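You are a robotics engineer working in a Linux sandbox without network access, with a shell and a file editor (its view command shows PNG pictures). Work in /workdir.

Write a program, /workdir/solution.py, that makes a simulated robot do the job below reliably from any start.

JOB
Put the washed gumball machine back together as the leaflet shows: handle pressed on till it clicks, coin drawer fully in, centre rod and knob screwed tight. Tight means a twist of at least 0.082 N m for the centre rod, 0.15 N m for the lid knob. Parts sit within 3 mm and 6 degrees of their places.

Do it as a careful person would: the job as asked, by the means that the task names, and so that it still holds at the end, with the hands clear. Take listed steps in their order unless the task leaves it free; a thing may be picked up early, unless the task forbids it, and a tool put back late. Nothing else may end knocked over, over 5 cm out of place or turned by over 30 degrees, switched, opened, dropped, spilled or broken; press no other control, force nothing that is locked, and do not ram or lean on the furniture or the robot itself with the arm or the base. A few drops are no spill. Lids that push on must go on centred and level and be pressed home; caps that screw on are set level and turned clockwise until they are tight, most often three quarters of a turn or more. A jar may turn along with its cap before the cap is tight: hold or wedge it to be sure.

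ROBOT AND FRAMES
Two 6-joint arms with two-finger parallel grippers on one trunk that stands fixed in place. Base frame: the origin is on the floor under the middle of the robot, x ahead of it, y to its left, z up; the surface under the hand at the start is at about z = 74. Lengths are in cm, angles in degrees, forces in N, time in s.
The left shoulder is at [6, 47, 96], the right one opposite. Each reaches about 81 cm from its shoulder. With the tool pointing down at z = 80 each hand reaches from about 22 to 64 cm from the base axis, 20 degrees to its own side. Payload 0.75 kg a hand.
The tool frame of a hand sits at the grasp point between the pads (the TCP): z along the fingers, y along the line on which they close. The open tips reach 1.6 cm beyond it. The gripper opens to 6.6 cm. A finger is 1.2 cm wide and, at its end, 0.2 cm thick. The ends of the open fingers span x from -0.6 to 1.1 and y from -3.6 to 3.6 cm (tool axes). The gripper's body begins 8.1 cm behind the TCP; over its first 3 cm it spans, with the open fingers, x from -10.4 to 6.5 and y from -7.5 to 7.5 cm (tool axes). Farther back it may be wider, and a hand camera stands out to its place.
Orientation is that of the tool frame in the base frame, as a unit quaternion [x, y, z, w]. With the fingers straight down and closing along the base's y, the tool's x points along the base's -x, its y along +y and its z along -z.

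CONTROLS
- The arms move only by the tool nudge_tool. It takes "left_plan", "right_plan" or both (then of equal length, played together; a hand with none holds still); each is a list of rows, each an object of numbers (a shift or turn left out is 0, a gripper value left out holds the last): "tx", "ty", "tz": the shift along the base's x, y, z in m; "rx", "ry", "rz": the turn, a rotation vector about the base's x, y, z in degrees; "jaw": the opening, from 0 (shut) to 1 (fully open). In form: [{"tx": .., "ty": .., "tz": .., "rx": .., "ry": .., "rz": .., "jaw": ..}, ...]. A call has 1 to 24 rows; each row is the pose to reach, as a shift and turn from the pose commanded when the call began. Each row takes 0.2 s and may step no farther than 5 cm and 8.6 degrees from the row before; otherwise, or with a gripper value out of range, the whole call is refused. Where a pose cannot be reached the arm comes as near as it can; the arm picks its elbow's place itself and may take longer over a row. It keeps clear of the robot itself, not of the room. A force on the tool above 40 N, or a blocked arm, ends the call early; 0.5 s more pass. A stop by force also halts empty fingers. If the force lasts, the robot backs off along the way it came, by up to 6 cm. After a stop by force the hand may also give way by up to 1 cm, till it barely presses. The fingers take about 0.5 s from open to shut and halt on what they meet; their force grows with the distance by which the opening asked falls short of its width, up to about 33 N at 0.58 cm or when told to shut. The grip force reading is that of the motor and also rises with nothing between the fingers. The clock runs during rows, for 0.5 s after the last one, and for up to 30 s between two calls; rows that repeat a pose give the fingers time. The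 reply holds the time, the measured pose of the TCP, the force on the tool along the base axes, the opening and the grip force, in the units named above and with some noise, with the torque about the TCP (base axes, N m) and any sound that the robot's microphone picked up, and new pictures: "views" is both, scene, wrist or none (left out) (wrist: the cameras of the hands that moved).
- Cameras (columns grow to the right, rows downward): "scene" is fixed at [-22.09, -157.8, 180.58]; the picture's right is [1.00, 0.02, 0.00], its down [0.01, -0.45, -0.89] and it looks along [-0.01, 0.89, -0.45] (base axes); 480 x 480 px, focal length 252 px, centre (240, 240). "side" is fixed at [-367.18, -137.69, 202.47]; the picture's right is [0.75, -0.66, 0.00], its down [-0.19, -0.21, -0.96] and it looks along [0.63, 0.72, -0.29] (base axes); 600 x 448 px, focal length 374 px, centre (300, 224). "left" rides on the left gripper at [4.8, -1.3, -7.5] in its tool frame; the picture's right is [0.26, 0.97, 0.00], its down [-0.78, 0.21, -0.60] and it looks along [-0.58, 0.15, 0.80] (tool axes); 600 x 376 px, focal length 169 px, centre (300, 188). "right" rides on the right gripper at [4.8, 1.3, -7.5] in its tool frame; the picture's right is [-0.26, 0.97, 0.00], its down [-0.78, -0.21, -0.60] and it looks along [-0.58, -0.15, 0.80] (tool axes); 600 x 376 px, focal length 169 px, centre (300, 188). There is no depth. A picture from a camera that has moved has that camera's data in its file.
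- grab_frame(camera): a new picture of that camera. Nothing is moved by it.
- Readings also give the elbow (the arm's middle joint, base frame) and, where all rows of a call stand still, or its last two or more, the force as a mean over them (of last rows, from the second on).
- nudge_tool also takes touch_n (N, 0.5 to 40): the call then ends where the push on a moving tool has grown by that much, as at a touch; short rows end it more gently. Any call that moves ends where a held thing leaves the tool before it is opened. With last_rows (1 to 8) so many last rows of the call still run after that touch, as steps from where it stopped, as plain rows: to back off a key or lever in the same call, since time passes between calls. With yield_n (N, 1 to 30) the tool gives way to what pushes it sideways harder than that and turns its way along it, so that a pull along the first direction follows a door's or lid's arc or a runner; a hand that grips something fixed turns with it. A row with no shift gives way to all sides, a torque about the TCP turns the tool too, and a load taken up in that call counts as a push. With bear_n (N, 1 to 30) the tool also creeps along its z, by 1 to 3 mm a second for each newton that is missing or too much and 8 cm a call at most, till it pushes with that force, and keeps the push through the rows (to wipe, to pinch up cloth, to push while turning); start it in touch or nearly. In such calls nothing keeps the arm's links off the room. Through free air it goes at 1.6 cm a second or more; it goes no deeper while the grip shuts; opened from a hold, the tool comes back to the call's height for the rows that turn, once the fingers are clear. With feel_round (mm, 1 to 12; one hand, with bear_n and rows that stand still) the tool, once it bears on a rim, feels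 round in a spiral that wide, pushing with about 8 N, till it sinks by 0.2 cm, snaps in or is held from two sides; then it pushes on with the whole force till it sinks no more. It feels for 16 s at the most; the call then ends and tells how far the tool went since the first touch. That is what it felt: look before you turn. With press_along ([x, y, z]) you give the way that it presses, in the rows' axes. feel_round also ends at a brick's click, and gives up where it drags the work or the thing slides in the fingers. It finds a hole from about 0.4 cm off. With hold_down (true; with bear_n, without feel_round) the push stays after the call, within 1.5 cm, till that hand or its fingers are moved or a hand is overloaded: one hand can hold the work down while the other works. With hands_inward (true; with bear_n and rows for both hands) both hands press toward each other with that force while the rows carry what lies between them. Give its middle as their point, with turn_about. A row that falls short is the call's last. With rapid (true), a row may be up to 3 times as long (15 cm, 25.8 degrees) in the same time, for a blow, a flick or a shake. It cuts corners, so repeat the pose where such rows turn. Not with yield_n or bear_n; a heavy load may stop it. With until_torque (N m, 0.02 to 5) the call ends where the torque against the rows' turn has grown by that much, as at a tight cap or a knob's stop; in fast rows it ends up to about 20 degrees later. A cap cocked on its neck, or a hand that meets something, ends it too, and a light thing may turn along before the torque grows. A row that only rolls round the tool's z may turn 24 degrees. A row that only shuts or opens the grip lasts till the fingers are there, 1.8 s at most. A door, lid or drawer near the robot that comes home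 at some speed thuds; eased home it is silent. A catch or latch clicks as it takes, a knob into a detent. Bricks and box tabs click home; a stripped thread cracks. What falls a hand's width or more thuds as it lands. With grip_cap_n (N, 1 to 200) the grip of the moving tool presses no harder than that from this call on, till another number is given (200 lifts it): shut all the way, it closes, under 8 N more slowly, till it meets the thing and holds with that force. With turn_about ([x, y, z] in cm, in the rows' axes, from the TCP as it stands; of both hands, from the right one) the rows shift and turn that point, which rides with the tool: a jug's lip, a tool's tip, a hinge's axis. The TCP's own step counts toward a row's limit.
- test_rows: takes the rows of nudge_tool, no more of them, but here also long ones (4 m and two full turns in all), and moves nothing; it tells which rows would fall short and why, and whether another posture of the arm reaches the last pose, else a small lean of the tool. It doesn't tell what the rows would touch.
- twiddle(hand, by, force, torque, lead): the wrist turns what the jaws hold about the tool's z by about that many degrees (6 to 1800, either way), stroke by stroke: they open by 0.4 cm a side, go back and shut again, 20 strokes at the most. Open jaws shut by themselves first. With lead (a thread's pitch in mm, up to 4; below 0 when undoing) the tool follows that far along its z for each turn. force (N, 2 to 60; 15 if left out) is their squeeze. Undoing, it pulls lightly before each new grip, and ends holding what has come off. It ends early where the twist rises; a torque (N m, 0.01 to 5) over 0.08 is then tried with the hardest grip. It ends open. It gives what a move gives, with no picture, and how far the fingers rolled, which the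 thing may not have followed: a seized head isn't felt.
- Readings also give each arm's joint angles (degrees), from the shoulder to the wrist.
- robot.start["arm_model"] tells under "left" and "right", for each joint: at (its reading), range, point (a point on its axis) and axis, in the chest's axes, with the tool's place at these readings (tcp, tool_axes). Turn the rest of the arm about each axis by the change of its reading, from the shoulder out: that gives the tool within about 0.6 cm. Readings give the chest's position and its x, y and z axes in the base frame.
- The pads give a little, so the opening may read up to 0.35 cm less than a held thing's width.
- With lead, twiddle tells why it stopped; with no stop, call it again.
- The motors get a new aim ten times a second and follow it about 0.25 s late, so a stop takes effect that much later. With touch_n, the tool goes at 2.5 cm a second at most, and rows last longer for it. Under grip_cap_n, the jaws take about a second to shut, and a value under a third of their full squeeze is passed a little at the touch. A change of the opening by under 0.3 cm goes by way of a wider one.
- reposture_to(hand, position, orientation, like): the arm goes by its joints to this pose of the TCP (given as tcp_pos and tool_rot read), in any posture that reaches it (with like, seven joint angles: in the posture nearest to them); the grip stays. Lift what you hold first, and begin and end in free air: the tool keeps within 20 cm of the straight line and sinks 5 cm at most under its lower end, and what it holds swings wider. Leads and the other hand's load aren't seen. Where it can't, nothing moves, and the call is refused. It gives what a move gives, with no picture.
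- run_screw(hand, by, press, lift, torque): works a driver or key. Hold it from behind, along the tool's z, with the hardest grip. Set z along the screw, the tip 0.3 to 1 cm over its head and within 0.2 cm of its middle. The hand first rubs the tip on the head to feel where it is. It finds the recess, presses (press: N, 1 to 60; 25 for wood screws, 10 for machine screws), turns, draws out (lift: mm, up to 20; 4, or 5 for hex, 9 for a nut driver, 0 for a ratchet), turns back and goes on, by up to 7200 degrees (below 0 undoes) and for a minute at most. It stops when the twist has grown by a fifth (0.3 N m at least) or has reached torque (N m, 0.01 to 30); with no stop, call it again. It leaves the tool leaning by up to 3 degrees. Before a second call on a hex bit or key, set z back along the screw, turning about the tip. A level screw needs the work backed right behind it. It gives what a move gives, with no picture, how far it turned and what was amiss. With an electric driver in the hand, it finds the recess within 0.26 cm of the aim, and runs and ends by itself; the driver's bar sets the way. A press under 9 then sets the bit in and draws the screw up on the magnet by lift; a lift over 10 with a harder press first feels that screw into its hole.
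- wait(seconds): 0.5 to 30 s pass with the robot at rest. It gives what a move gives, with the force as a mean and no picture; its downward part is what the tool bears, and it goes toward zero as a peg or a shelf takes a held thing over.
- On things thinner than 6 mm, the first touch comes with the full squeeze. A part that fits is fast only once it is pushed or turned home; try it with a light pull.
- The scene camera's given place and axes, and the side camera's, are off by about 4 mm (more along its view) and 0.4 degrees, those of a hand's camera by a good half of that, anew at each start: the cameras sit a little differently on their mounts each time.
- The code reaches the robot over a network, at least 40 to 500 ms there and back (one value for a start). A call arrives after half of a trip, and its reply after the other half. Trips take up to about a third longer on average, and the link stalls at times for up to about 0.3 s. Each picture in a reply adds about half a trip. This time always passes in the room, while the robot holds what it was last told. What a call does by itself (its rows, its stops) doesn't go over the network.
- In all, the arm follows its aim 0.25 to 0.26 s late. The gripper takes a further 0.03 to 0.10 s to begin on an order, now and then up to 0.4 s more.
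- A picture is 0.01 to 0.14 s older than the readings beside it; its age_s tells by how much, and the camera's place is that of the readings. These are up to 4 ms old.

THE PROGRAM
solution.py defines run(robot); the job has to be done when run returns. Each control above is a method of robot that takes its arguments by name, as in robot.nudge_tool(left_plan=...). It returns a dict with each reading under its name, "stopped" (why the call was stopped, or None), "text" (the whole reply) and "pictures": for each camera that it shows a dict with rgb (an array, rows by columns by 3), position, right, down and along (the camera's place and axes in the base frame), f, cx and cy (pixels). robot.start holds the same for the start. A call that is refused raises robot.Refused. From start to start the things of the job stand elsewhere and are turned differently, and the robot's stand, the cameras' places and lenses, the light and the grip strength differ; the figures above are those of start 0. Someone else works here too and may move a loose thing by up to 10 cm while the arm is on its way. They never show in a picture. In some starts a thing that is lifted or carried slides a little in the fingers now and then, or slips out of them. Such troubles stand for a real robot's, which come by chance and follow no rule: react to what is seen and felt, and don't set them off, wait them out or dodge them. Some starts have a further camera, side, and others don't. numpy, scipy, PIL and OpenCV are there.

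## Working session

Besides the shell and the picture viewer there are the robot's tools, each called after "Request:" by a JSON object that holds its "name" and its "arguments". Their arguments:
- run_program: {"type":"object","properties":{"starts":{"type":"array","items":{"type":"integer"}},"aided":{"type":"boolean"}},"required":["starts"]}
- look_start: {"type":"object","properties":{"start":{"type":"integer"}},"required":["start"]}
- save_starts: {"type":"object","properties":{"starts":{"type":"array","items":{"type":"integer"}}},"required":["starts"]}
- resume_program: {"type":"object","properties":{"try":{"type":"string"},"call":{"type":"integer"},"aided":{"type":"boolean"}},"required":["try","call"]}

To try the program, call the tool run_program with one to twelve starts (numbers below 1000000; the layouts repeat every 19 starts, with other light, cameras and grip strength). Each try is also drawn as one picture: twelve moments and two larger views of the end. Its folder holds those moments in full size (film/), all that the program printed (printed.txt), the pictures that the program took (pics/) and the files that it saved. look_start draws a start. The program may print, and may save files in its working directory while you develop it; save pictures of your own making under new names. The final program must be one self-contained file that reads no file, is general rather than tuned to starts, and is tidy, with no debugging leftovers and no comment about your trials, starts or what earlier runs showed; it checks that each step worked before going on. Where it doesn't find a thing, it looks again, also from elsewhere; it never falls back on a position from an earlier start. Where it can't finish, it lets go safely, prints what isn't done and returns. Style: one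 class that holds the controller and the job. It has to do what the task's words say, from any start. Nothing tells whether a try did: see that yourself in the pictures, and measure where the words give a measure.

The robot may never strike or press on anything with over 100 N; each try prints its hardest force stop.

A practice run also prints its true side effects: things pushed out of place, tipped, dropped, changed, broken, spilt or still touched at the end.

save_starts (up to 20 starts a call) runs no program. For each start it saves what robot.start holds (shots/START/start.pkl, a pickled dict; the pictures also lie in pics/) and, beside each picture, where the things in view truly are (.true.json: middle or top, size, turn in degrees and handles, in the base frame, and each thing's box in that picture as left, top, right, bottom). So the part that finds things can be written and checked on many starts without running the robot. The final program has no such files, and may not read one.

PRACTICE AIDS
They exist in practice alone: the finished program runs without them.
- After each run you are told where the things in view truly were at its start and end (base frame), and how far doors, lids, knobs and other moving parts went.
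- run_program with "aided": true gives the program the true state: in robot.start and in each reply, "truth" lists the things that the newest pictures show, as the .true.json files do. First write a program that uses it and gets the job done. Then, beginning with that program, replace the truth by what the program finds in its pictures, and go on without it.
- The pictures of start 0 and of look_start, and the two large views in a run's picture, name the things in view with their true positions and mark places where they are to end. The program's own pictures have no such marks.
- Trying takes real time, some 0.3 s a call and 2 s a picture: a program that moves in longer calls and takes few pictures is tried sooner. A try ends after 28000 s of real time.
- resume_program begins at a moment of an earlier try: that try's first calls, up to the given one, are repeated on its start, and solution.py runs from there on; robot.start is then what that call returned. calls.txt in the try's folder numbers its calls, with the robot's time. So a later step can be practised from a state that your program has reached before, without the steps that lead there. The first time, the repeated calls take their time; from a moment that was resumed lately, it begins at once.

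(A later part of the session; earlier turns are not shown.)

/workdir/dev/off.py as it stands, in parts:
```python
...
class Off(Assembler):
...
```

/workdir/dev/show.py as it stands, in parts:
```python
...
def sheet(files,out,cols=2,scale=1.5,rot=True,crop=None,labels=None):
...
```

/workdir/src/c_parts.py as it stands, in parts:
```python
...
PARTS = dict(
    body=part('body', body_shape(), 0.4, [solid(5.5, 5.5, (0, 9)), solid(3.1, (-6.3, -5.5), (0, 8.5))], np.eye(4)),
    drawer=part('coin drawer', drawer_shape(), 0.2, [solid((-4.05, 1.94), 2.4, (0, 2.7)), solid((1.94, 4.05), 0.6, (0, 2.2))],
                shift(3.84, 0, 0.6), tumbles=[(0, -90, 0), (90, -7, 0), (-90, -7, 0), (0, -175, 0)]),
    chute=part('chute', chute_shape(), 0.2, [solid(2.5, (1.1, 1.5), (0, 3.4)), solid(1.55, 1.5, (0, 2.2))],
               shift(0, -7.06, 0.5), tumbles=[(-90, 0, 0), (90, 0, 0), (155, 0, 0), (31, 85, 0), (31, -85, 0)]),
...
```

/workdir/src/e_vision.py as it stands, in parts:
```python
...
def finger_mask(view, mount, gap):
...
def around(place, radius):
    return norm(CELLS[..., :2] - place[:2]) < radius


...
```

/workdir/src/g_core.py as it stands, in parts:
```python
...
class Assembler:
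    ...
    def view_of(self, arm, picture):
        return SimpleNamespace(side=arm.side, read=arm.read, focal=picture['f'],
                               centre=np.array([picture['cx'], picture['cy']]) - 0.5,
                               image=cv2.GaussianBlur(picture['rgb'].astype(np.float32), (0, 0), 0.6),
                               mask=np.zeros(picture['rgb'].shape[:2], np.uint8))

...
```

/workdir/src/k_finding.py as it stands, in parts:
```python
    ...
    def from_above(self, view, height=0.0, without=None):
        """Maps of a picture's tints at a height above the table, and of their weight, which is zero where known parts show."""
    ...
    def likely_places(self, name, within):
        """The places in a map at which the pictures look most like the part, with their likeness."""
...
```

```bash
cd /workdir && cat dev/off.py dev/devbase.py dev/common.py | head -170; for s in 1 4; do echo == $s; grep -v -E "head pan|   fit |offset|examine" runs/033_start$s/notes.txt | sed -n '/TEST rod/,$p' | cut -c1-200 | head -30; done
```

```text
# offline stand-in: the program's state with the logged survey pictures
import sys,time,pickle,glob
exec(compile(''.join(open(f).read() for f in sorted(glob.glob('/workdir/src/[a-y]_*.py'))),'all','exec'))
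sys.path.insert(0,'/workdir/dev'); from show import sheet
np.set_printoptions(precision=2, suppress=True, linewidth=220)
NAMES={'gumball machine body':'body','coin drawer':'drawer','gumball chute':'chute','coin plate':'plate','turning handle':'handle','dispensing wheel':'wheel','baffle plate':'baffle','centre rod':'rod','globe ring':'ring','gumball globe':'globe','globe lid':'lid','lid knob':'knob','rod rest':'rest','leaflet':'leaflet'}
def true_pose(t):
    n=NAMES.get(t['name'],t['name'])
    return pose((t['centre'][0],t['centre'][1],t['foot_top_z'][0]))@spin(Z,t['yaw'])@shift(0,.4*(n=='body'))
class Off(Assembler):
    def find_mount(s,arm,p): pass
def offline(n,count=12,run='02[67]'):
    D=pickle.load(open(glob.glob(f'/workdir/runs/{run}_start{n}/log.pkl')[0],'rb'))
    me=Off(SimpleNamespace(start=pickle.load(open('/workdir/shots/0/start.pkl','rb')))); T={}
    for side,arm in me.arms.items(): arm.mount=D['state']['arms'][side].mount
    for e in D['log'][:count]:
        arm=me.arms[e['side']]; arm.read=e['read']; arm.gap=e['gap']
        v=me.view_of(arm,dict(f=e['f'],cx=e['centre'][0]+.5,cy=e['centre'][1]+.5,rgb=cv2.imdecode(e['rgb'],1)))
        v.mask=finger_mask(v,arm.mount,arm.gap); me.views.append(v); T.update(e['truth'])
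    return me,T


# ======== development only
import pickle, sys, time, traceback
np.set_printoptions(precision=2, suppress=True, linewidth=220)
NAMES={'gumball machine body':'body','coin drawer':'drawer','gumball chute':'chute','coin plate':'plate','turning handle':'handle','dispensing wheel':'wheel','baffle plate':'baffle','centre rod':'rod','globe ring':'ring','gumball globe':'globe','globe lid':'lid','lid knob':'knob','rod rest':'rest','leaflet':'leaflet'}
_LOG=[]; _REC=[]; _WR=[]; _OUT=[]; _DEV=SimpleNamespace(me=None,calls=0,truth={},pics=0)
def note(*a):
    me=_DEV.me
    _OUT.append('[%d c%d p%d] '%(me.reply['time_s'] if me and hasattr(me,'reply') else 0,_DEV.calls,_DEV.pics)+' '.join(('%.2f'%x if isinstance(x,(float,np.floating)) else str(x)) for x in a))
def true_pose(t):
    n=NAMES.get(t['name'],t['name'])
    return pose((t['centre'][0],t['centre'][1],t['foot_top_z'][0]))@spin(Z,t['yaw'])@shift(0,.4*(n=='body'))
class Spy:
    def __init__(s,robot): s.r=robot; s.start=robot.start; s.Refused=robot.Refused; s.keep(robot.start)
    def keep(s,r):
        for t in r.get('truth') or []: _DEV.truth[NAMES.get(t['name'],t['name'])]=t
        _DEV.now={NAMES.get(t['name'],t['name']):t for t in r.get('truth') or []}
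    def __getattr__(s,k):
        def f(*a,**kw):
            _DEV.calls+=1
            r=getattr(s.r,k)(*a,**kw)
            if k=='grab_frame':
                s.keep(r); _DEV.pics+=1; _DEV.rgb=r['pictures'][kw['camera']]
            extra=[l for l in r['text'].split('\n') if l and not l.startswith(('time_s','left_','right_','chest','left joints','right joints','truth','stops so far','head pan'))]
            if k!='grab_frame' and (extra or r['stopped']): note('  <%s>'%k,(' / '.join(extra) or r['stopped']).replace('(the readings are from after the stop)','')[:300])
            return r
        return f
_fit=fit
def fit(view,model,expected,doubt,blockers=NO_FACES):
    if sys._getframe(1).f_code.co_name=='examine': return _fit(view,model,expected,doubt,blockers)
    t=time.process_time(); f=_fit(view,model,expected,doubt,blockers)
    me=_DEV.me; name=next((k for k,p in PARTS.items() if p.model is model),'machine' if model is getattr(me,'machine',None) else 'other')
    if hasattr(view,'entry'):
        view.entry['fits'].append(dict(name=name,fitted=list(me.fitted),expected=expected,doubt=doubt,seen=f.seen,score=f.worth,worth=f.worth,evidence=f.evidence,blockers=blockers.astype('f2'),uv=edges_in(view,model,f.seen,blockers).uv.astype('f4'),knowledge=f.knowledge))
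    note('   fit',name,'pic',getattr(view,'number',-1),'score',f.worth,'weight',f.weight,'share',f.share,'off',step_between(expected,f.seen),'sd',np.sqrt(np.diag(doubt)).round(1))
    return f
class Dev(Assembler):
    def __init__(self,robot):
        _DEV.me=self; super().__init__(robot)
    def picture(self,arm):
        view=super().picture(arm); view.number=len(_LOG)
        view.entry=dict(side=arm.side,rgb=cv2.imencode('.png',_DEV.rgb['rgb'])[1],f=view.focal,centre=view.centre,read=view.read,gap=arm.gap,mount=self.mount(arm),camera=self.camera(view),truth=_DEV.now,fits=[],held=arm.held,hold=getattr(arm,'hold',None),call=_DEV.calls,lead=arm.aim-arm.read)
        _LOG.append(view.entry); return view
    def learn_friction(self,arm,way,shortfall,distance):
        _REC.append(dict(side=arm.side,way=way,short=shortfall,dist=distance,read=arm.read,fr=arm.friction.copy(),g=gravity_loads(arm.side,arm.read),held=arm.held)); super().learn_friction(arm,way,shortfall,distance)
    def send(self,arm,*a,**k):
        ok=super().send(arm,*a,**k); _WR.append(dict(side=arm.side,rows=np.array(a[0],'f4'),aim=arm.aim,read=arm.read,known=arm.aim_known,F=self.reply[arm.side+'_contact_force'],M=self.reply[arm.side+'_moment'],held=arm.held,ok=ok,call=_DEV.calls)); return ok
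    def offset(self,job,point=(0,0,0)):
        o=super().offset(job,point); note('     offset',sys._getframe(1).f_code.co_name,o,rotvec(inverse(job.body)@self.tool(job.arm)@job.arm.hold@inverse(job.seat)).round(1),(np.array(self.reply[job.arm.side+'_contact_force'])@job.body[:3,:3]).round(0)); return o
    def report(self,trouble):
        tb=traceback.extract_tb(trouble.__traceback__); note('TROUBLE',trouble,' < '.join('%s'%f.name for f in tb[::-1][:5])); print('T%d'%self.reply['time_s'],trouble)
    def roll(self,arm,angle,*a,**k):
        b=arm.read[5]; r=super().roll(arm,angle,*a,**k)
        if sys._getframe(1).f_code.co_name=='screw': note('    roll',angle,k,r,abs(arm.read[5]-b),'gap',arm.gap,'m',-np.array(self.reply[arm.side+'_moment'])@self.tool(arm)[:3,2])
        return r
    def stroke(self,arm):
        a=arm.read[5]; r=super().stroke(arm); note('    stroke',r,abs(arm.read[5]-a),'z',self.tool(arm)[2,3]-self.estimate[36],'gap',arm.gap); return r
    def move(self,name,plan):
        note('MOVE',name,plan.cost,getattr(plan,'target',np.eye(4))[:2,3],'up',getattr(plan,'target',np.eye(4))[2,:3]); super().move(name,plan); self.tell(name)
    def drag(self,plan):
        e=plan.way[-1]; note('DRAG',plan.arm.side,e[:2,3],heading(e),plan.cost); super().drag(plan); note('  now',self.where('body')[:2,3],heading(self.where('body'))); self.tell('body')
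    def take(self,name,plan):
        note('  take',name,plan.arm.side,'lean',plan.grasp.lean,'cost',getattr(plan,'cost',0)); super().take(name,plan); note('    gap',plan.arm.gap,'of',plan.grasp.width)
    def fetch(self,name):
        job=super().fetch(name); note('  fetched',name,'hold',step_between(inverse(job.grasp.tool)@spin(Z,job.grasp.about),job.arm.hold)); return job
    def inspect(self,arm,name,*a):
        r=super().inspect(arm,name,*a); note('  inspected',name,r); trel(name); return r
    def find(self,name):
        note('FIND',name); super().find(name); note('  found',self.where(name)[:3,3],heading(self.where(name))); self.tell(name)
    def identify(self,name,within):
        c=time.process_time(); r=super().identify(name,within); t=_DEV.truth.get(name)
        if name in self.touched and name not in self.lost:
            note('  identify',name,r,'lie',[k for k,l in enumerate(PARTS[name].lies) if np.array_equal(l,self.spots[name].lie)],self.middle(name)[:2],self.estimate[self.spots[name].at[2]],'views',[getattr(v,'number',0) for v in self.views],'cpu',time.process_time()-c)
        elif name in self.spots and t and name not in self.lost:
            d=step_between(true_pose(t),self.where(name)); a=abs(wrap(d[5],PARTS[name].period)) if PARTS[name].period and name!='rod' else 0
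            if norm(d[:2])>2.5 or a>10 or not r: note('  identify',name,r,d)
        else: note('  identify',name,r)
        return r
    def examine(self,name,place,lies):
        r=super().examine(name,place,lies)
        if name in self.touched: note('     examine',place[:2],'worth',r.worth,'ev',r.evidence,'lie',[k for k,l in enumerate(PARTS[name].lies) if l is r.lie],r.angle)
        return r
    def lose(self,name,why):
        note('  gaps',[a.gap for a in self.arms.values()]); super().lose(name,why)
    def stir(self,*a):
        note('    stir'); super().stir(*a)
    def install(self,name,*a):
        note('INSTALL',name); super().install(name,*a); note('DONE',name)
    def from_truth(self):
        for n,t in _DEV.truth.items():
            if n in PARTS and n not in self.spots: self.new_spot(n,true_pose(t),(.5,.5,4),lie=shift(z=.9*(n=='rod')))
    def tell(self,*names):
        for n in names:
            t=_DEV.now.get(n)
            if t: note('   truth',n,t['centre'],'yaw',t['yaw'],'tilt',t['tilt'],t['foot_top_z'])
def checkpoint(label,**extra):
    me=_DEV.me; note('CHECKPOINT',label,'call',_DEV.calls)
    pickle.dump((_DEV.calls,_DEV.truth,{k:v for k,v in me.__dict__.items() if k not in('robot','reply') and not callable(v)},extra),open('cp_%s.pkl'%label,'wb'))
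def restore(robot,path):
    import glob
    me=Dev.__new__(Dev); _DEV.me=me; _DEV.calls,_DEV.truth,state,_DEV.extra=pickle.load(open(glob.glob('/workdir/runs/'+path+'.pkl')[0],'rb')); me.__dict__.update(state); me.robot=Spy(robot)
    if 'right_tcp_pos' in robot.start: me.take_readings(robot.start)
    else: me.take_readings(me.robot.wait(seconds=.5))
    return me
def dev_run(robot,job,resume=None):
    t0=time.time(); me=None
    try:
        me=restore(robot,resume) if resume else Dev(Spy(robot)); job(me)
    except Exception: note('EXC',' < '.join('%s:%d'%(f.name,f.lineno) for f in traceback.extract_tb(sys.exc_info()[2])[::-1]),repr(sys.exc_info()[1])); print('EXC',repr(sys.exc_info()[1]))
    note('real',time.time()-t0,'cpu',time.process_time())
    open('notes.txt','w').write('\n'.join(_OUT)+'\n')
    pickle.dump(dict(log=_LOG,rec=_REC,wr=_WR,state=me and {k:v for k,v in me.__dict__.items() if k not in('robot','machine','reply','survey','views') and not callable(v)}),open('log.pkl','wb'))
def area(me):
    P=np.array([me.where(n)[:2,3] for n in me.spots]); a,b=P.min(0)-5,P.max(0)+5; a[0]=min(a[0],24); me.work_area=np.array([a,(b[0]-8,a[1]),(b[0]-8,b[1]),(a[0],b[1])],np.float32)
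def true_backdrop(t): return shift(t['centre'][0]-7,0,74)@spin(Y,25)

def trel(name):
    b,t=_DEV.now.get('body'),_DEV.now.get(name)
    if b and t: note('      TRUE',name,'in body',carry(inverse(true_pose(b)),t['centre']),'yaw',wrap(t['yaw']-b['yaw']),'tilt',t['tilt'],'body',b['centre'],b['yaw'],b['tilt'])
== 1
[894 c370 p93] TEST rod []
[894 c370 p93] DRAG left [41.  7.] -118.45 0.23
[894 c370 p93]   take body left lean 0.00 cost 0.23
[919 c382 p95]     gap 0.69 of 0.70
[930 c389 p97]   now [40.44  6.43] -129.47
[930 c389 p97]    truth body [40.1, 6.4, 78.5] yaw -130.00 tilt 0 [74.0, 83.0]
[930 c389 p97] DRAG left [41.  7.] -129.47 0.19
[930 c389 p97]   take body left lean 10.00 cost 0.19
[947 c400 p99]     gap 0.73 of 0.70
[956 c407 p101]   now [40.38  6.59] -130.46
[956 c407 p101]    truth body [40.0, 6.6, 78.5] yaw -131.00 tilt 0 [74.0, 83.0]
[956 c407 p101]   take rod right lean -40.00 cost 6.19
[980 c419 p103]     gap 1.10 of 1.21
[983 c421 p104]   fetched rod hold [ 0.01  0.03 -0.29  0.33 -0.33 -0.02]
[987 c423 p104]   gaps [3.09, 2.75]
[987 c423 p104] setup the centre rod slipped out of the fingers
[993 c427 p104] FIND rest
[1001 c430 p105]   found [62.87 -7.22 73.89] -8.44
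[1001 c430 p105]    truth rest [62.7, -7.6, 75.5] yaw -98.00 tilt 0 [74.0, 77.0]
[1001 c430 p105] FIND rod
[1005 c432 p106]   identify rod True lie [1] [75.97 -3.43] 92.52 views [104, 105] cpu 6.83
[1034 c440 p110]   identify rod True lie [1] [76.57 -4.44] 95.55 views [106, 107, 108, 109] cpu 4.31
[1034 c440 p110]   found [ 76.49 -11.58  74.49] 91.98
[1034 c440 p110]    truth rod [63.3, -17.0, 74.6] yaw 42.00 tilt 90 [74.0, 75.2]
[1034 c440 p110] INSTALL rod
[1034 c440 p110] MOVE rod inf [0. 0.] up [0. 0. 1.]
[1034 c440 p110] TROUBLE the centre rod is out of reach move < move < fetch < fetch < bring_in
[1047 c443 p110] INSTALL rod
[1047 c443 p110] MOVE rod inf [0. 0.] up [0. 0. 1.]
[1047 c443 p110] TROUBLE the centre rod is out of reach move < move < fetch < fetch < bring_in
== 4
[793 c334 p94] TEST rod []
[793 c334 p94] DRAG right [31.  -3.5] 179.40 0.14
[793 c334 p94]   take body right lean 10.00 cost 0.14
[820 c348 p96]     gap 0.73 of 0.70
[833 c357 p99]   now [30.41 -3.28] -176.45
[833 c357 p99]    truth body [30.2, -2.8, 78.5] yaw -176.00 tilt 0 [74.0, 83.0]
[833 c357 p99]   take rod right lean 0.00 cost 0.36
[846 c366 p101]     gap 1.11 of 1.21
[849 c368 p102]   fetched rod hold [ 0.03 -0.15  0.03 -1.    0.19 -0.44]
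[852 c370 p102]   gaps [3.06, 6.59]
[852 c370 p102] setup the centre rod slipped out of the fingers
[859 c374 p102] FIND rest
[861 c376 p103]   found [ 40.46 -17.15  73.85] 20.81
[861 c376 p103]    truth rest [40.3, -17.1, 75.5] yaw -69.00 tilt 0 [74.0, 77.0]
[861 c376 p103] FIND rod
[866 c378 p104]   identify rod True lie [1] [38.86 -7.17] -89.75 views [102, 103] cpu 8.48
[889 c386 p108]   identify rod True lie [1] [38.61 -7.02] 91.79 views [104, 105, 106, 107] cpu 3.58
[889 c386 p108]   found [ 38.98 -14.38  74.45] 89.28
[889 c386 p108]    truth rod [38.7, -7.2, 74.6] yaw -136.00 tilt 90 [74.0, 75.2]
[889 c386 p108] INSTALL rod
[889 c386 p108] MOVE rod inf [0. 0.] up [0. 0. 1.]
[889 c386 p108] TROUBLE the centre rod is out of reach move < move < fetch < fetch < bring_in
[901 c389 p108] INSTALL rod
[901 c389 p108] MOVE rod inf [0. 0.] up [0. 0. 1.]
[901 c389 p108] TROUBLE the centre rod is out of reach move < move < fetch < fetch < bring_in
[907 c392 p108] FIND body
[910 c394 p109]   identify body True lie [0] [30.47 -3.18] -176.28 views [108] cpu 2.21
[910 c394 p109]   found [30.47 -3.18 73.85] -176.28
[910 c394 p109]    truth body [30.2, -2.8, 78.5] yaw -176.00 tilt 0 [74.0, 83.0]
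[910 c394 p109] FIND rod
```

```bash
cd /workdir && cat src/k_finding.py; sed -n '/^PARTS/,$p' src/c_parts.py
```

```text
    # ------------------------------------------------------------ finding the parts

    def coverage(self, places):
        return sum((clearness(view, self.camera(view), places) for view in self.views), np.zeros(len(places)))

    def overlook(self, arm, places):
        """Takes a picture from above, from where it adds most to what was seen of these places on the table."""
        self.park(self.other(arm))
        x, y, z, azimuth, roll, lean = self.random.uniform((20, -55, 20, 0, 0, 0), (68, 55, 34, 360, 360, 40), (6000, 6)).T
        tools = shift(x, y, TABLE + z) @ spin(Z, azimuth) @ spin(Y, 180 + lean) @ spin(Z, roll)
        q = postures(arm.side, tools)[0]
        tools, q = tools[leeway(q) > 6], q[leeway(q) > 6]
        gain = clearness(arm.lens, tools @ self.mount(arm), places) @ np.exp(-1.2 * self.coverage(places))
        cost = 0.25 * self.effort(arm, q) - 4 * np.log(gain + 1e-3)
        cost[self.clearance(arm, q, self.balls(arm, 0), self.obstacles())[1].min(1) < 4] = np.inf
        self.travel(arm, q[cost.argmin()], 0)
        self.views.append(self.picture(arm))

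    def from_above(self, view, height=0.0, without=None):
        """Maps of a picture's tints at a height above the table, and of their weight, which is zero where known parts show."""
        camera = self.camera(view)
        if not hasattr(view, 'tints'):
            view.tints = tints(view, camera)
        cells = CELLS + Z * (height + self.estimate[36] - TABLE)
        uv = pixels(view, carry(inverse(camera), cells))
        covered = np.zeros_like(view.mask)
        for name in self.lying() + self.fitted * (without != 'body'):
            if name not in (without, 'globe', 'ring', *self.lost):
                covered |= silhouette(view, PARTS[name].model, inverse(camera) @ self.where(name))
        weight = clearness(view, camera, cells) ** 2 * np.isfinite(view.tints[0, 0, 0])
        return np.nan_to_num(look_up(view.tints, uv)), weight * (look_up(covered, uv, cv2.INTER_NEAREST) == 0)

    def likely_places(self, name, within):
        """The places in a map at which the pictures look most like the part, with their likeness."""
        kind, match, other, seen = LOOKS[name], 0, 0, 0.03
        for view in self.views:
            tint, weight = self.from_above(view, kind.height, name)
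            match += weight * np.exp(-0.5 * norm((tint - kind.tint) / kind.tolerance) ** 4)
            other += weight * (norm(tint / (0.6, 0.12, 0.12)) > 1)
            seen += weight
        match, other = match / seen, np.maximum((3 if PARTS[name].reach < 4 else 1) * match, other) / seen
        likeness = disc_mean(match, kind.radius, kind.hole) - disc_mean(other, PARTS[name].reach + 3, PARTS[name].reach + 0.8)
        if name == 'rod':
            likeness = bar_mean(match, 10)
        peaks = within & (likeness > 0.02) & (likeness >= cv2.dilate(likeness, round_kernel(6)))
        best = np.argsort(-likeness[peaks])[:4]
        return list(zip(CELLS[peaks][best], likeness[peaks][best]))

    def examine(self, name, place, lies):
        """Fits the part near a place in the clearest pictures, in these lies and turned every way. Gives the best and its fits."""
        part, place = PARTS[name], np.r_[place[:2], TABLE]
        doubt = 1 if is_tumbled(lies[-1]) else 0.3 if name == 'rod' else 1.2 if name in ('body', 'globe', 'plate') else 0.7
        self.new_spot(name, pose(place), (doubt, doubt, 9), np.eye(4))
        near = place + np.outer([1, -1, 0, 0], X * part.reach) / 2 + np.outer([0, 0, 1, -1], Y * part.reach) / 2 + Z
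        clear = np.array([clearness(view, self.camera(view), near).mean() for view in self.views])
        options = [SimpleNamespace(lie=lie, period=360 if is_tumbled(lie) else part.period or 1, angle=a, fits=[], evidence=0)
                   for lie in lies for a in np.arange(0, 360 if is_tumbled(lie) else part.period or 1, 30)]
        for view in [self.views[k] for k in np.argsort(-clear)[:3] if clear[k] > 0.25 * clear.max()]:
            (seen,), (unsure,) = self.foresee(self.arms[view.side], view.read[None], name)
            unsure, blockers = unsure + seen_from(seen, READING_NOISE), self.blockers(view, name, seen)
            for option in options:
                turned, odd = spin(Z, option.angle) @ option.lie, is_tumbled(option.lie)
                found = fit(view, self.model_of(name), seen @ turned, seen_from(turned, unsure + odd * WOBBLE * (4 if name == 'rod' else 1)), blockers)
                if found.worth > -0.5:
                    option.angle += heading(inverse(seen) @ found.seen @ inverse(turned)) / (len(option.fits) + 1)
                    option.evidence += found.evidence - 0.04 * odd * found.weight
                    option.fits.append((view, found))
            ranked, options = sorted(options, key=lambda option: -option.evidence), []
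            for option in ranked:
                if len(options) < 3 + 2 * len(lies) and all(
                        o.lie is not option.lie or abs(wrap(option.angle - o.angle, o.period)) > 12 for o in options):
                    options.append(option)
        best = options[0]
        best.worth = np.average([0] + [f.worth for _, f in best.fits], weights=[8] + [f.weight for _, f in best.fits])
        best.place = pose(place) @ spin(Z, best.angle) @ best.lie
        alone = name == 'rod' or all(o.evidence < 0.87 * best.evidence for o in options[1:])
        best.sure = best.worth > (0.45 if alone else 0.6 if len(lies) > 1 else 1)
        return best

    def identify(self, name, within):
        """Looks for a part in the pictures at hand and gives it a spot if it is there. Tells whether that is beyond doubt."""
        old, results, lies = self.spots.get(name), [], PARTS[name].lies[:None if name in self.touched else 1]
        for other in self.lying():
            if other not in (name, *self.lost):
                within = within & ~around(self.middle(other), 0.6 * (PARTS[other].reach + PARTS[name].reach))
        places = self.likely_places(name, within)
        if old and within[around(self.middle(name), 1)].any() and all(norm(place - self.middle(name)) > 1.5 for place, _ in places):
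            places.append((self.middle(name), 0.1))
        places = [(*found, lies[name == 'rod':]) for found in places]
        if name == 'rod' and 'rest' in self.spots:
            places.insert(0, (self.middle('rest'), 0.3, lies[:1]))
        for place, likeness, possible in places:
            bonus = 0.5 * min(likeness, 0.5)
            if possible and all(result.score < 0.8 + bonus for result in results):
                results.append(self.examine(name, place, possible))
                results[-1].score = results[-1].worth + bonus
        best = max(results, key=lambda result: result.score, default=None)
        if best is None or best.worth < 0.33:
            self.spots.pop(name, None)
            if old:
                self.spots[name] = old
            return False
        self.new_spot(name, best.place, (2, 2, 12), best.lie)
        self.lost.discard(name)
        self.turn_evidence.pop(name, None)
        if PARTS[name].period == 360 and not is_tumbled(best.lie):
            self.turn_evidence[name] = np.array([12., 0, 0, 0])
        for view, found in best.fits:
            if convincing(found):
                self.record(view, name, found)
        return best.sure

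    def survey(self):
        """Looks over the table and finds the parts; doubtful ones count as lost, to be looked for more closely."""
        for arm in self.arms.values():
            half = (np.abs(CELLS[..., 0] - 50) < 30) & (np.abs(CELLS[..., 1] + 28 * SIDES[arm.side]) < 34)
            for _ in range(6):
                self.overlook(arm, CELLS[::8, ::8][half[::8, ::8]])
        self.lost = {name for name in LOOKS if not self.identify(name, WORK_AREA)}

    def look_closely(self, name):
        """Tells from near views, taken from several sides, how a part lies that may have tumbled."""
        place, views = self.middle(name), []
        arm = min(self.arms.values(), key=lambda arm: norm(shoulder(arm.side) - place) + 99 * bool(arm.held))
        self.park(self.other(arm))
        for _ in range(4):
            seen_sides = sum((unit((self.camera(view)[:3, 3] - place) * (1, 1, 0)) for view in views), 0.5 * Z)
            if self.look_at(arm, place + Z, -seen_sides if name != 'rod' else Z - seen_sides / 2):
                views.append(self.picture(arm))
        self.views = views or self.views
        self.identify(name, around(place, 3))
        if name == 'rod' and self.tumbled(name):
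            self.find_ends()

    def find_ends(self):
        """The lying rod's long edges fit as well if it is shifted along itself or turned end for end; its ends decide."""
        model, flip, places, lead = PARTS['rod'].model, shift(z=6.775) @ spin(X, 180) @ shift(z=-6.775), [], 0
        for view in self.views:
            def evidence(seen):
                return judged(view, model, seen, NO_FACES).evidence

            (seen,), (doubt,) = self.foresee(self.arms[view.side], view.read[None], 'rod')
            doubt += self.wobble('rod')
            seen = max(fit(view, model, seen, doubt).seen @ shift(z=np.arange(-4, 4, 0.1)), key=evidence)
            for seen in (fit(view, model, seen, doubt).seen, fit(view, model, seen @ flip, seen_from(flip, doubt)).seen @ flip):
                lead += evidence(seen @ flip) - evidence(seen)
                places.append(self.camera(view) @ seen)
        middles = carry(np.array(places), 7 * Z)
        place = places[norm(middles[:, None] - middles).sum(1).argmin()]
        self.new_spot('rod', place @ flip if lead > 0 else place, (0.3, 0.3, 2))

    def find(self, name):
        """Looks for a lost part: first near its last place, then ever more widely."""
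        last = next((self.middle(known) for known in (name, 'rest')[:1 + (name == 'rod')] if known in self.spots), None)
        allowed = WORK_AREA & (sum(around(place, 5) for other, place in self.absences if other == name) < 2)
        carried = name == self.under_way and name in self.homes
        if carried and norm(last - self.middle('body')) < SWEEP + 4 and allowed[around(last, 1)].any() and self.find_in_machine(name):
            return
        for radius in (8, 14, 14, 14, 24, 24, 24, 24) * (last is not None) + (200,) * 10:
            if name not in self.lost and radius > 14:
                break
            area = WORK_AREA & (last is None or around(last, radius))
            places = CELLS[area][::1 + area.sum() // 300]
            least_seen = places[(self.coverage(places) + 0.01 * norm(places - places.mean(0))).argmin()]
            self.overlook(self.arms['left' if least_seen[1] > 0 else 'right'], places)
            if self.identify(name, allowed & (last is None or around(last, radius + 6))):
                break
        if name in self.lost and not (carried and self.find_in_machine(name)):
            self.absences = []
            raise RuntimeError('the %s is nowhere to be seen' % PARTS[name].title)
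        if name in self.touched and len(PARTS[name].lies) > 1 and not self.in_machine(name):
            self.look_closely(name)
        if name == 'rest' and 'rod' in self.lying():
            self.lost.add('rod')

    def map_table(self):
        """Works out where things may be put down, and blocks off the other things that stand on the table."""
        bare, strange, seen = 0, 0, 0.003
        for view in self.views:
            tint, weight = self.from_above(view)
            bare += weight * looks_bare(tint)
            strange += weight * (norm(tint / (1.3, 0.5, 0.75)) > 1)
            seen += weight
        profile = bare[:, 90:-90].sum(1) / seen[:, 90:-90].sum(1)
        edge = np.convolve(profile, np.repeat([1, -1], 8), 'same')[:60].argmax()
        zones = [np.any([around(self.where(name)[:3, 3], PARTS[name].reach + extra) for name in self.spots], 0) for extra in (1.5, 4)]
        free = cv2.morphologyEx(((bare > 0.5 * seen) | zones[0]).astype(np.uint8), cv2.MORPH_CLOSE, round_kernel(6))
        things = ((strange > 0.6 * seen) & ~zones[1]).astype(np.uint8)
        free[:edge + 1] = things[:edge + 3] = 0
        self.table_room = CELL * cv2.distanceTransform(free, cv2.DIST_L2, 5)
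        self.backdrop, self.unknown = shift(max(self.where(name)[0, 3] for name in self.spots) + 9, 0, TABLE) @ spin(Y, 25), []
        things = cv2.morphologyEx(things, cv2.MORPH_OPEN, round_kernel(3))
        for height, cells in ((4, things), (10.5, cv2.erode(things, round_kernel(8)))):
            for i, j in product(range(0, cells.shape[0], 24), range(0, cells.shape[1], 24)):
                tile = CELLS[i:i + 24, j:j + 24][cells[i:i + 24, j:j + 24] > 0]
                if len(tile) > 8:
                    self.unknown.append(solid(*np.transpose([tile.min(0), tile.max(0)])[:2], (TABLE, TABLE + height)))

    def watch(self, view, but):
        """Notes the parts that are no longer at their places, where the picture shows bare table."""
        camera, tint = self.camera(view), None
        for name in set(self.lying()) - self.lost - {but, 'rod'}:
            kind, place = LOOKS[name], self.where(name)
            points = carry(place, arc(max(0.6 * kind.radius, kind.hole + 0.7), kind.height, pieces=16))
            if not self.in_machine(name) and norm((place - camera)[:3, 3]) < 36 and (clearness(view, camera, points) > 0.25).mean() > 0.8:
                tint = tints(view, camera) if tint is None else tint
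                if looks_bare(look_up(tint, pixels(view, carry(inverse(camera), points)))).mean() > 0.6 and self.measure(view, name) is None:
                    self.lost.add(name)
                    self.views = []

    def calibrate(self, arm):
        """Looks at the body from the postures that tell most about the arm's errors."""
        self.park(self.other(arm))
        done = []
        for _ in range(3):
            q = self.viewpoints(arm, carry(self.where('body'), 5 * Z), [19, 24, 32], [35, 50, 65, 80], margin=3)[0]
            q = q[self.random.permutation(len(q))[:120]]
            if not len(q):
                return
            seen, doubt = self.foresee(arm, self.readings_for(arm, q), 'body')
            noise = np.array([seen_from(s, READING_NOISE) + spread(0.02, 0.1) for s in seen])
            gain = np.log(np.linalg.det(np.eye(6) + np.linalg.inv(noise) @ doubt))
            done.append(q[(self.effort(arm, q) - gain + 0.15 * norm(seen[:, :3, 3]) + sum(5 * (norm(q - d) < 40) for d in done)).argmin()])
            self.travel(arm, done[-1])
            self.sight(arm, 'body')
            for name in set(self.lying()) - self.lost - {'body'}:
                if norm((self.where(name) - self.camera(arm.view))[:3, 3]) < 28:
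                    self.measure(arm.view, name)
PARTS = dict(
    body=part('body', body_shape(), 0.4, [solid(5.5, 5.5, (0, 9)), solid(3.1, (-6.3, -5.5), (0, 8.5))], np.eye(4)),
    drawer=part('coin drawer', drawer_shape(), 0.2, [solid((-4.05, 1.94), 2.4, (0, 2.7)), solid((1.94, 4.05), 0.6, (0, 2.2))],
                shift(3.84, 0, 0.6), tumbles=[(0, -90, 0), (90, -7, 0), (-90, -7, 0), (0, -175, 0)]),
    chute=part('chute', chute_shape(), 0.2, [solid(2.5, (1.1, 1.5), (0, 3.4)), solid(1.55, 1.5, (0, 2.2))],
               shift(0, -7.06, 0.5), tumbles=[(-90, 0, 0), (90, 0, 0), (155, 0, 0), (31, 85, 0), (31, -85, 0)]),
    plate=part('coin plate', plate_shape(), 0.2, [solid(2.5, 2.4, (0, 0.4)), solid(1.5, (-1.3, 2.4), (0, 1.7))],
               shift(0, -5.555, 6.29) @ spin(X, 90), tumbles=[(-93, 0, 0), (178, 0, 0)]),
    handle=part('handle', handle_shape(), 0.12, [solid(1.9, 0.7, (0, 2.4))], shift(0, -6.255, 5.38) @ spin(X, 90), 180,
                tumbles=[(97, 0, 0), (0, 43, 0), (0, 90, 0), (180, 0, 0)]),
    wheel=part('dispensing wheel', wheel_shape(), 0.35, [disc(4.6, 0, 1), disc(1.4, 0, 2)], shift(z=6.2), 120),
    baffle=part('baffle plate', baffle_shape(), 0.35, [disc(4.6, 0, 0.3), solid(5.4, 0.85, (0, 0.3)), disc(1.15, 0, 1.5)],
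                shift(z=8.2), 180),
    rod=part('centre rod', rod_shape(), 0.25, [disc(0.7, 0, 14)], shift(z=7.6), 60, tumbles=[(0, 90, 0)], standing=shift(z=0.9)),
    ring=part('globe ring', ring_shape(), 0.4, [disc(5.5, 0, 1.6)], shift(z=8.6), 0),
    globe=part('globe', globe_shape(), 0.4, [disc(4.8, 0, 1), disc(6.4, 1, 8), disc(4.4, 8, 10)], shift(z=9.3), 0, 1.3),
    lid=part('lid', lid_shape(), 0.35, [disc(4.55, 0, 1.2), disc(1.32, 0, 2.3)], shift(z=18.6), 0),
    knob=part('lid knob', knob_shape(), 0.15, [disc(1.3, 0, 1.8)], shift(z=20.9), 0, tumbles=[(90, 0, 0), (180, 0, 0)]),
    rest=part('rod rest', rest_shape(), 0.3, [solid(3, 3, (0, 0.5)), disc(1.6, 0, 3)], period=90))
```

```bash
cd /workdir && cat dev/pp.py | head -30; python dev/pp.py 033s1:104,105,106,107 cols=2 dots=0; grep -E "examine" runs/033_start1/notes.txt | tail -22 | cut -c1-160
```

```text
# python dev/pp.py run:id ... [zoom=name]
exec(open('/workdir/dev/pics.py').read().split("if __name__")[0])
o=dict(zoom=None,cols=3,w=600,h=376,dots=1,gamma=.7); ims=[];lab=[];C={}
for a in sys.argv[1:]:
    if '=' in a: k,v=a.split('='); o[k]=v if k=='zoom' else eval(v)
for a in [a for a in sys.argv[1:] if ':' in a]:
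    r,ids=a.split(':'); r=r.replace('s','_start'); L=getlog(r)['log']
    for i in ids.split(','):
        e=L[int(i)]; F={}
        for f in e['fits']:
            if f['name'] not in F or f['evidence']>F[f['name']]['evidence']: F[f['name']]=f
        ims.append(overlay(dict(e,fits=list(F.values())),o['zoom'],o['gamma'],(o['w'],o['h']),o['dots'])); lab.append('%s:%d %s '%(r[-7:],int(i)%len(L),e['side'][0])+' '.join('%s %.2f'%(f['name'],f['worth']) for f in F.values()))
sheet(ims,'/tmp/a.png',o['cols'],1,False,labels=lab)
[1077 c453 p112]      examine [62.87 -7.21] worth 0.09 ev -12.63 lie [0] -1.33
[1077 c453 p112]      examine [75.  4.] worth 0.47 ev 16.96 lie [1] 272.65
[1077 c453 p112]      examine [79.5  2. ] worth 0.42 ev 7.03 lie [1] 272.54
[1077 c453 p112]      examine [76.24 -4.58] worth 0.44 ev 8.72 lie [1] 272.28
[1115 c465 p116]      examine [62.86 -7.21] worth 0.26 ev -2.54 lie [0] 0.85
[1115 c465 p116]      examine [74.5  5. ] worth 0.60 ev 74.49 lie [1] 272.25
[1115 c465 p116]      examine [75.88  3.45] worth 0.60 ev 74.25 lie [1] 271.33
[1146 c476 p117]      examine [40.5  6.5] worth 0.78 ev 136.58 lie [0] 229.72
[1155 c479 p118]      examine [62.86 -7.21] worth 0.16 ev -14.68 lie [0] 37.60
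[1155 c479 p118]      examine [74.5  5.5] worth 0.43 ev 8.87 lie [1] 92.35
[1155 c479 p118]      examine [78.5 -4.5] worth 0.40 ev 6.92 lie [1] 91.82
[1155 c479 p118]      examine [67.5 -4.5] worth 0.24 ev -4.30 lie [1] 85.41
[1155 c479 p118]      examine [62.5  5.5] worth 0.03 ev -9.44 lie [1] 299.92
[1155 c479 p118]      examine [75.97  4.01] worth 0.41 ev 8.14 lie [1] 91.56
[1171 c482 p119]      examine [62.86 -7.21] worth 0.16 ev -14.70 lie [0] 37.46
[1171 c482 p119]      examine [74.5 19. ] worth 0.52 ev 27.16 lie [1] 273.05
[1171 c482 p119]      examine [74.5 10.5] worth 0.51 ev 26.07 lie [1] 270.22
[1171 c482 p119]      examine [75.  -2.5] worth 0.49 ev 22.61 lie [1] 270.17
[1171 c482 p119]      examine [67.5 21. ] worth 0.24 ev -7.33 lie [1] 273.43
[1171 c482 p119]      examine [75.71  6.04] worth 0.49 ev 22.03 lie [1] 271.70
[1207 c492 p123]      examine [62.86 -7.21] worth 0.27 ev 0.55 lie [0] 21.98
[1207 c492 p123]      examine [75.1  19.01] worth 0.51 ev 52.98 lie [1] 90.68
```

View /tmp/a.png

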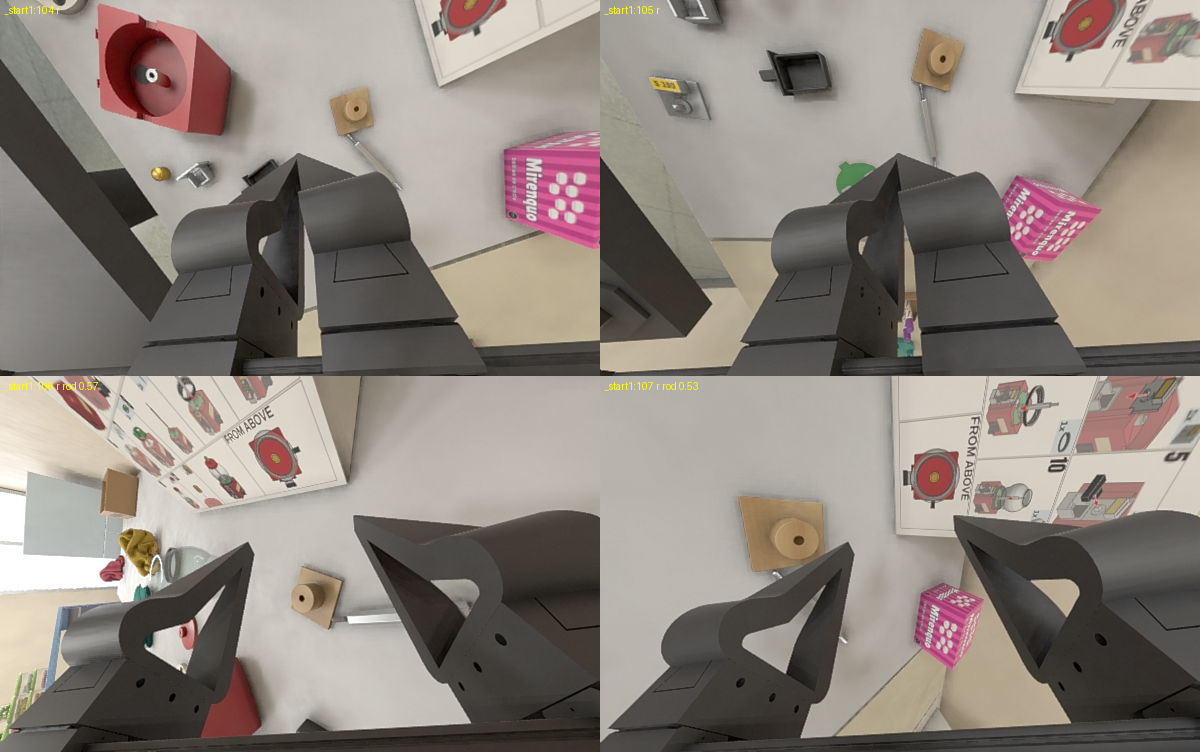

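```bash
cd /workdir && sed -n '/^def tints/,$p' src/e_vision.py; cat dev/t_rod.py; grep -n "WORK_AREA =\|^CELLS\|^CELL " src/*.py
```

```text
def tints(view, camera):
    """The picture's tints; the table's own colour is taken from its middle, and its brightness locally."""
    colours = np.log(view.image + 8)
    tint = np.dstack([colours.mean(2), colours[..., 0] - colours[..., 1], colours[..., 2] - colours[..., 1]])
    middle = CELLS[(np.abs(CELLS[..., 0] - 52) < 20) & (np.abs(CELLS[..., 1] - 3) < 40)][::3]
    samples = look_up(tint, pixels(view, carry(inverse(camera), middle)))[clearness(view, camera, middle) > 0]
    if len(samples) < 50:
        return np.full_like(tint, np.nan)
    typical = samples[::len(samples) // 50 or 1]
    alike = (np.abs(samples - typical[:, None]) < (0.3, 0.02, 0.02)).all(-1)
    tint -= np.median(samples[alike[alike.sum(1).argmax()]], 0)
    table = ((np.abs(tint) < (0.45, 0.025, 0.025)).all(-1) & (view.mask == 0)).astype(np.float32)
    tint[..., 0] -= cv2.blur(tint[..., 0] * table, (91, 91)) / (cv2.blur(table, (91, 91)) + 0.02)
    return tint


def looks_bare(tint):
    return (np.abs(tint) < (0.45, 0.03, 0.03)).all(-1)


def around(place, radius):
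    return norm(CELLS[..., :2] - place[:2]) < radius


def disc_mean(values, radius, hole=0.0):
    offsets = norm(np.stack(np.meshgrid(*[np.arange(-24, 25) * CELL] * 2), -1))
    kernel = np.clip((radius - offsets) / CELL + 0.5, 0, 1) * (offsets >= hole)
    return cv2.filter2D(values, -1, kernel / kernel.sum())


def bar_mean(values, length):
    """The greatest mean along a bar through each cell, less that beside the bar."""
    x, y = np.meshgrid(*[np.arange(-14, 15) * CELL] * 2)
    means = []
    for a in np.radians(np.arange(0, 180, 10)):
        inside, across = np.abs(x * np.cos(a) + y * np.sin(a)) < length / 2, np.abs(y * np.cos(a) - x * np.sin(a))
        bar, beside = inside & (across < 0.6), inside & (across > 1.3) & (across < 2.3)
        means.append(cv2.filter2D(values, -1, bar / bar.sum() - beside / beside.sum()))
    return np.max(means, 0)


def silhouette(view, model, seen):
    mask = np.zeros(view.mask.shape, np.uint8)
    points = carry(seen, outline(model, inverse(seen)[:3, 3])[0])
    if points[:, 2].min() > 2:
        cv2.fillConvexPoly(mask, cv2.convexHull(np.round(pixels(view, points)).astype(np.int32)), 1)
    return cv2.dilate(mask, round_kernel(3))
exec(open('/workdir/dev/off.py').read())
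D=pickle.load(open('/workdir/runs/032_start0/log.pkl','rb')); L=D['log']
me=Off(SimpleNamespace(start=pickle.load(open('/workdir/shots/0/start.pkl','rb')))); me.__dict__.update(D['state']); me.machine=PARTS['body'].model
def view(i):
    e=L[i]; arm=me.arms[e['side']]; arm.read=e['read']
    v=me.view_of(arm,dict(f=e['f'],cx=e['centre'][0]+.5,cy=e['centre'][1]+.5,rgb=cv2.imdecode(e['rgb'],1))); v.mask=finger_mask(v,e['mount'],e['gap']); v.cam=e['camera']; return v
lie=PARTS['rod'].lies[1]; me.sightings=[s for s in me.sightings if s.spot.lie[2,2]>.5]
for ids in((84,85,86),(90,91,92),(99,100,101)):
  for x,y,a in((55.67,-27.44,128.85),(55.03,-26.61,-50.8),(57,-29.4,129),(58.5,-31.3,-51)):
    me.views=[view(i) for i in ids]; me.new_spot('rod',shift(x,y,74)@spin(Z,a)@lie,(.1,.1,.5),lie); t=time.time(); me.find_ends()
    print(ids,(x,y,a),me.middle('rod'),me.estimate[me.spots['rod'].at[2]].round(1),'%.1fs'%(time.time()-t))
src/e_vision.py:184:CELL = 0.5
src/e_vision.py:185:CELLS = np.stack(np.meshgrid(np.arange(10, 92, CELL), np.arange(-76, 76, CELL), [TABLE], indexing='ij'), -1)[:, :, 0]
src/e_vision.py:186:WORK_AREA = (np.abs(CELLS[..., 0] - 50) < 30) & (np.abs(CELLS[..., 1]) < 66)
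```

```bash
cd /workdir && sed -n '186,207p' src/e_vision.py; cat > dev/t_rod2.py <<'E'
exec(open('/workdir/dev/off.py').read())
def load(run):
    global D,L,me
    D=pickle.load(open(f'/workdir/runs/{run}/log.pkl','rb')); L=D['log']
    me=Off(SimpleNamespace(start=pickle.load(open('/workdir/shots/0/start.pkl','rb')))); me.__dict__.update(D['state']); me.machine=PARTS['body'].model
    return me
def view(i):
    e=L[i]; arm=me.arms[e['side']]; arm.read=e['read']
    v=me.view_of(arm,dict(f=e['f'],cx=e['centre'][0]+.5,cy=e['centre'][1]+.5,rgb=cv2.imdecode(e['rgb'],1))); v.mask=finger_mask(v,e['mount'],e['gap']); v.cam=e['camera']; return v
if __name__=='__main__':
  ims=[]
  for run,ids,c in(('033_start1',(104,105),(63.3,-17)),('033_start1',(111,112),(63.3,-17)),('033_start4',(102,103),(38.7,-7.2)),('033_start2',(98,99),(53,-20))):
    me=load(run); me.views=[view(i) for i in ids]; me.lost={'rod'}
    print(run,[(p[:2].round(1),round(float(l),2)) for p,l in me.likely_places('rod',around(np.array(c),18))])
    for v in me.views:
        t,w=me.from_above(v,.6,'rod'); i,j=np.nonzero(around(np.array(c),18)); s=np.s_[i.min():i.max(),j.min():j.max()]
        im=np.clip(128+t[s]*(250,1500,1500),0,255)*(w[s]>0.01)[...,None]; ims.append(cv2.resize(im.astype('u1'),(300,300),interpolation=0))
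  sheet(ims,'/tmp/a.png',4,1,False)
E
OMP_NUM_THREADS=1 python dev/t_rod2.py
```

```text
WORK_AREA = (np.abs(CELLS[..., 0] - 50) < 30) & (np.abs(CELLS[..., 1]) < 66)


def look(tint, tolerance, height, radius, hole=0.0):
    """How a part looks from above: a disc of this tint at this height."""
    return SimpleNamespace(tint=np.array(tint), tolerance=np.array(tolerance), height=height, radius=radius, hole=hole)


RED, BLACK, CHROME = ((-0.85, 0.95, 0.05), (0.9, 0.5, 0.15)), ((-1.6, 0, 0), (0.7, 0.15, 0.15)), ((-0.7, 0, 0), (0.45, 0.1, 0.1))
LOOKS = dict(body=look(*RED, 6, 6.5), lid=look(*RED, 1, 4.5), baffle=look((-0.75, -0.6, -0.5), (0.6, 0.3, 0.25), 0.3, 4.6),
             ring=look(*BLACK, 1, 5.6, 4), wheel=look((0.17, 0.012, -0.04), (0.15, 0.04, 0.022), 1, 4.6),
             rest=look((-0.55, 0.2, -0.33), (0.4, 0.08, 0.1), 0.7, 3.2), drawer=look(*BLACK, 1.5, 3),
             globe=look((-0.1, -0.045, -0.012), (0.3, 0.025, 0.03), 4.5, 6), plate=look((-0.5, 0.15, -0.8), (0.8, 0.25, 0.6), 1.6, 1.2),
             knob=look((-0.6, 0.25, -0.9), (0.8, 0.25, 0.45), 1, 1.3), handle=look((-1.3, 0, 0), (0.65, 0.15, 0.15), 1.6, 1.3),
             chute=look(*CHROME, 1.2, 2.2), rod=look(*CHROME, 0.8, 7))


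def tints(view, camera):
    """The picture's tints; the table's own colour is taken from its middle, and its brightness locally."""
    colours = np.log(view.image + 8)
    tint = np.dstack([colours.mean(2), colours[..., 0] - colours[..., 1], colours[..., 2] - colours[..., 1]])
    middle = CELLS[(np.abs(CELLS[..., 0] - 52) < 20) & (np.abs(CELLS[..., 1] - 3) < 40)][::3]
033_start1 [(array([ 65., -23.]), 0.46), (array([ 78., -26.]), 0.33), (array([75. , -3.5]), 0.32), (array([64. , -3.5]), 0.05)]
033_start1 [(array([ 65.5, -21. ]), 0.46), (array([67.5, -6. ]), 0.05), (array([62.5, -2.5]), 0.05), (array([ 69.5, -33.5]), 0.03)]
033_start4 [(array([37.5, -7. ]), 0.67), (array([ 31. , -10.5]), 0.45), (array([ 45. , -19.5]), 0.2), (array([ 39. , -24.5]), 0.13)]
033_start2 [(array([ 46., -10.]), 0.6), (array([ 38.5, -16. ]), 0.33), (array([ 53., -14.]), 0.25), (array([ 50.5, -24.5]), 0.1)]
```

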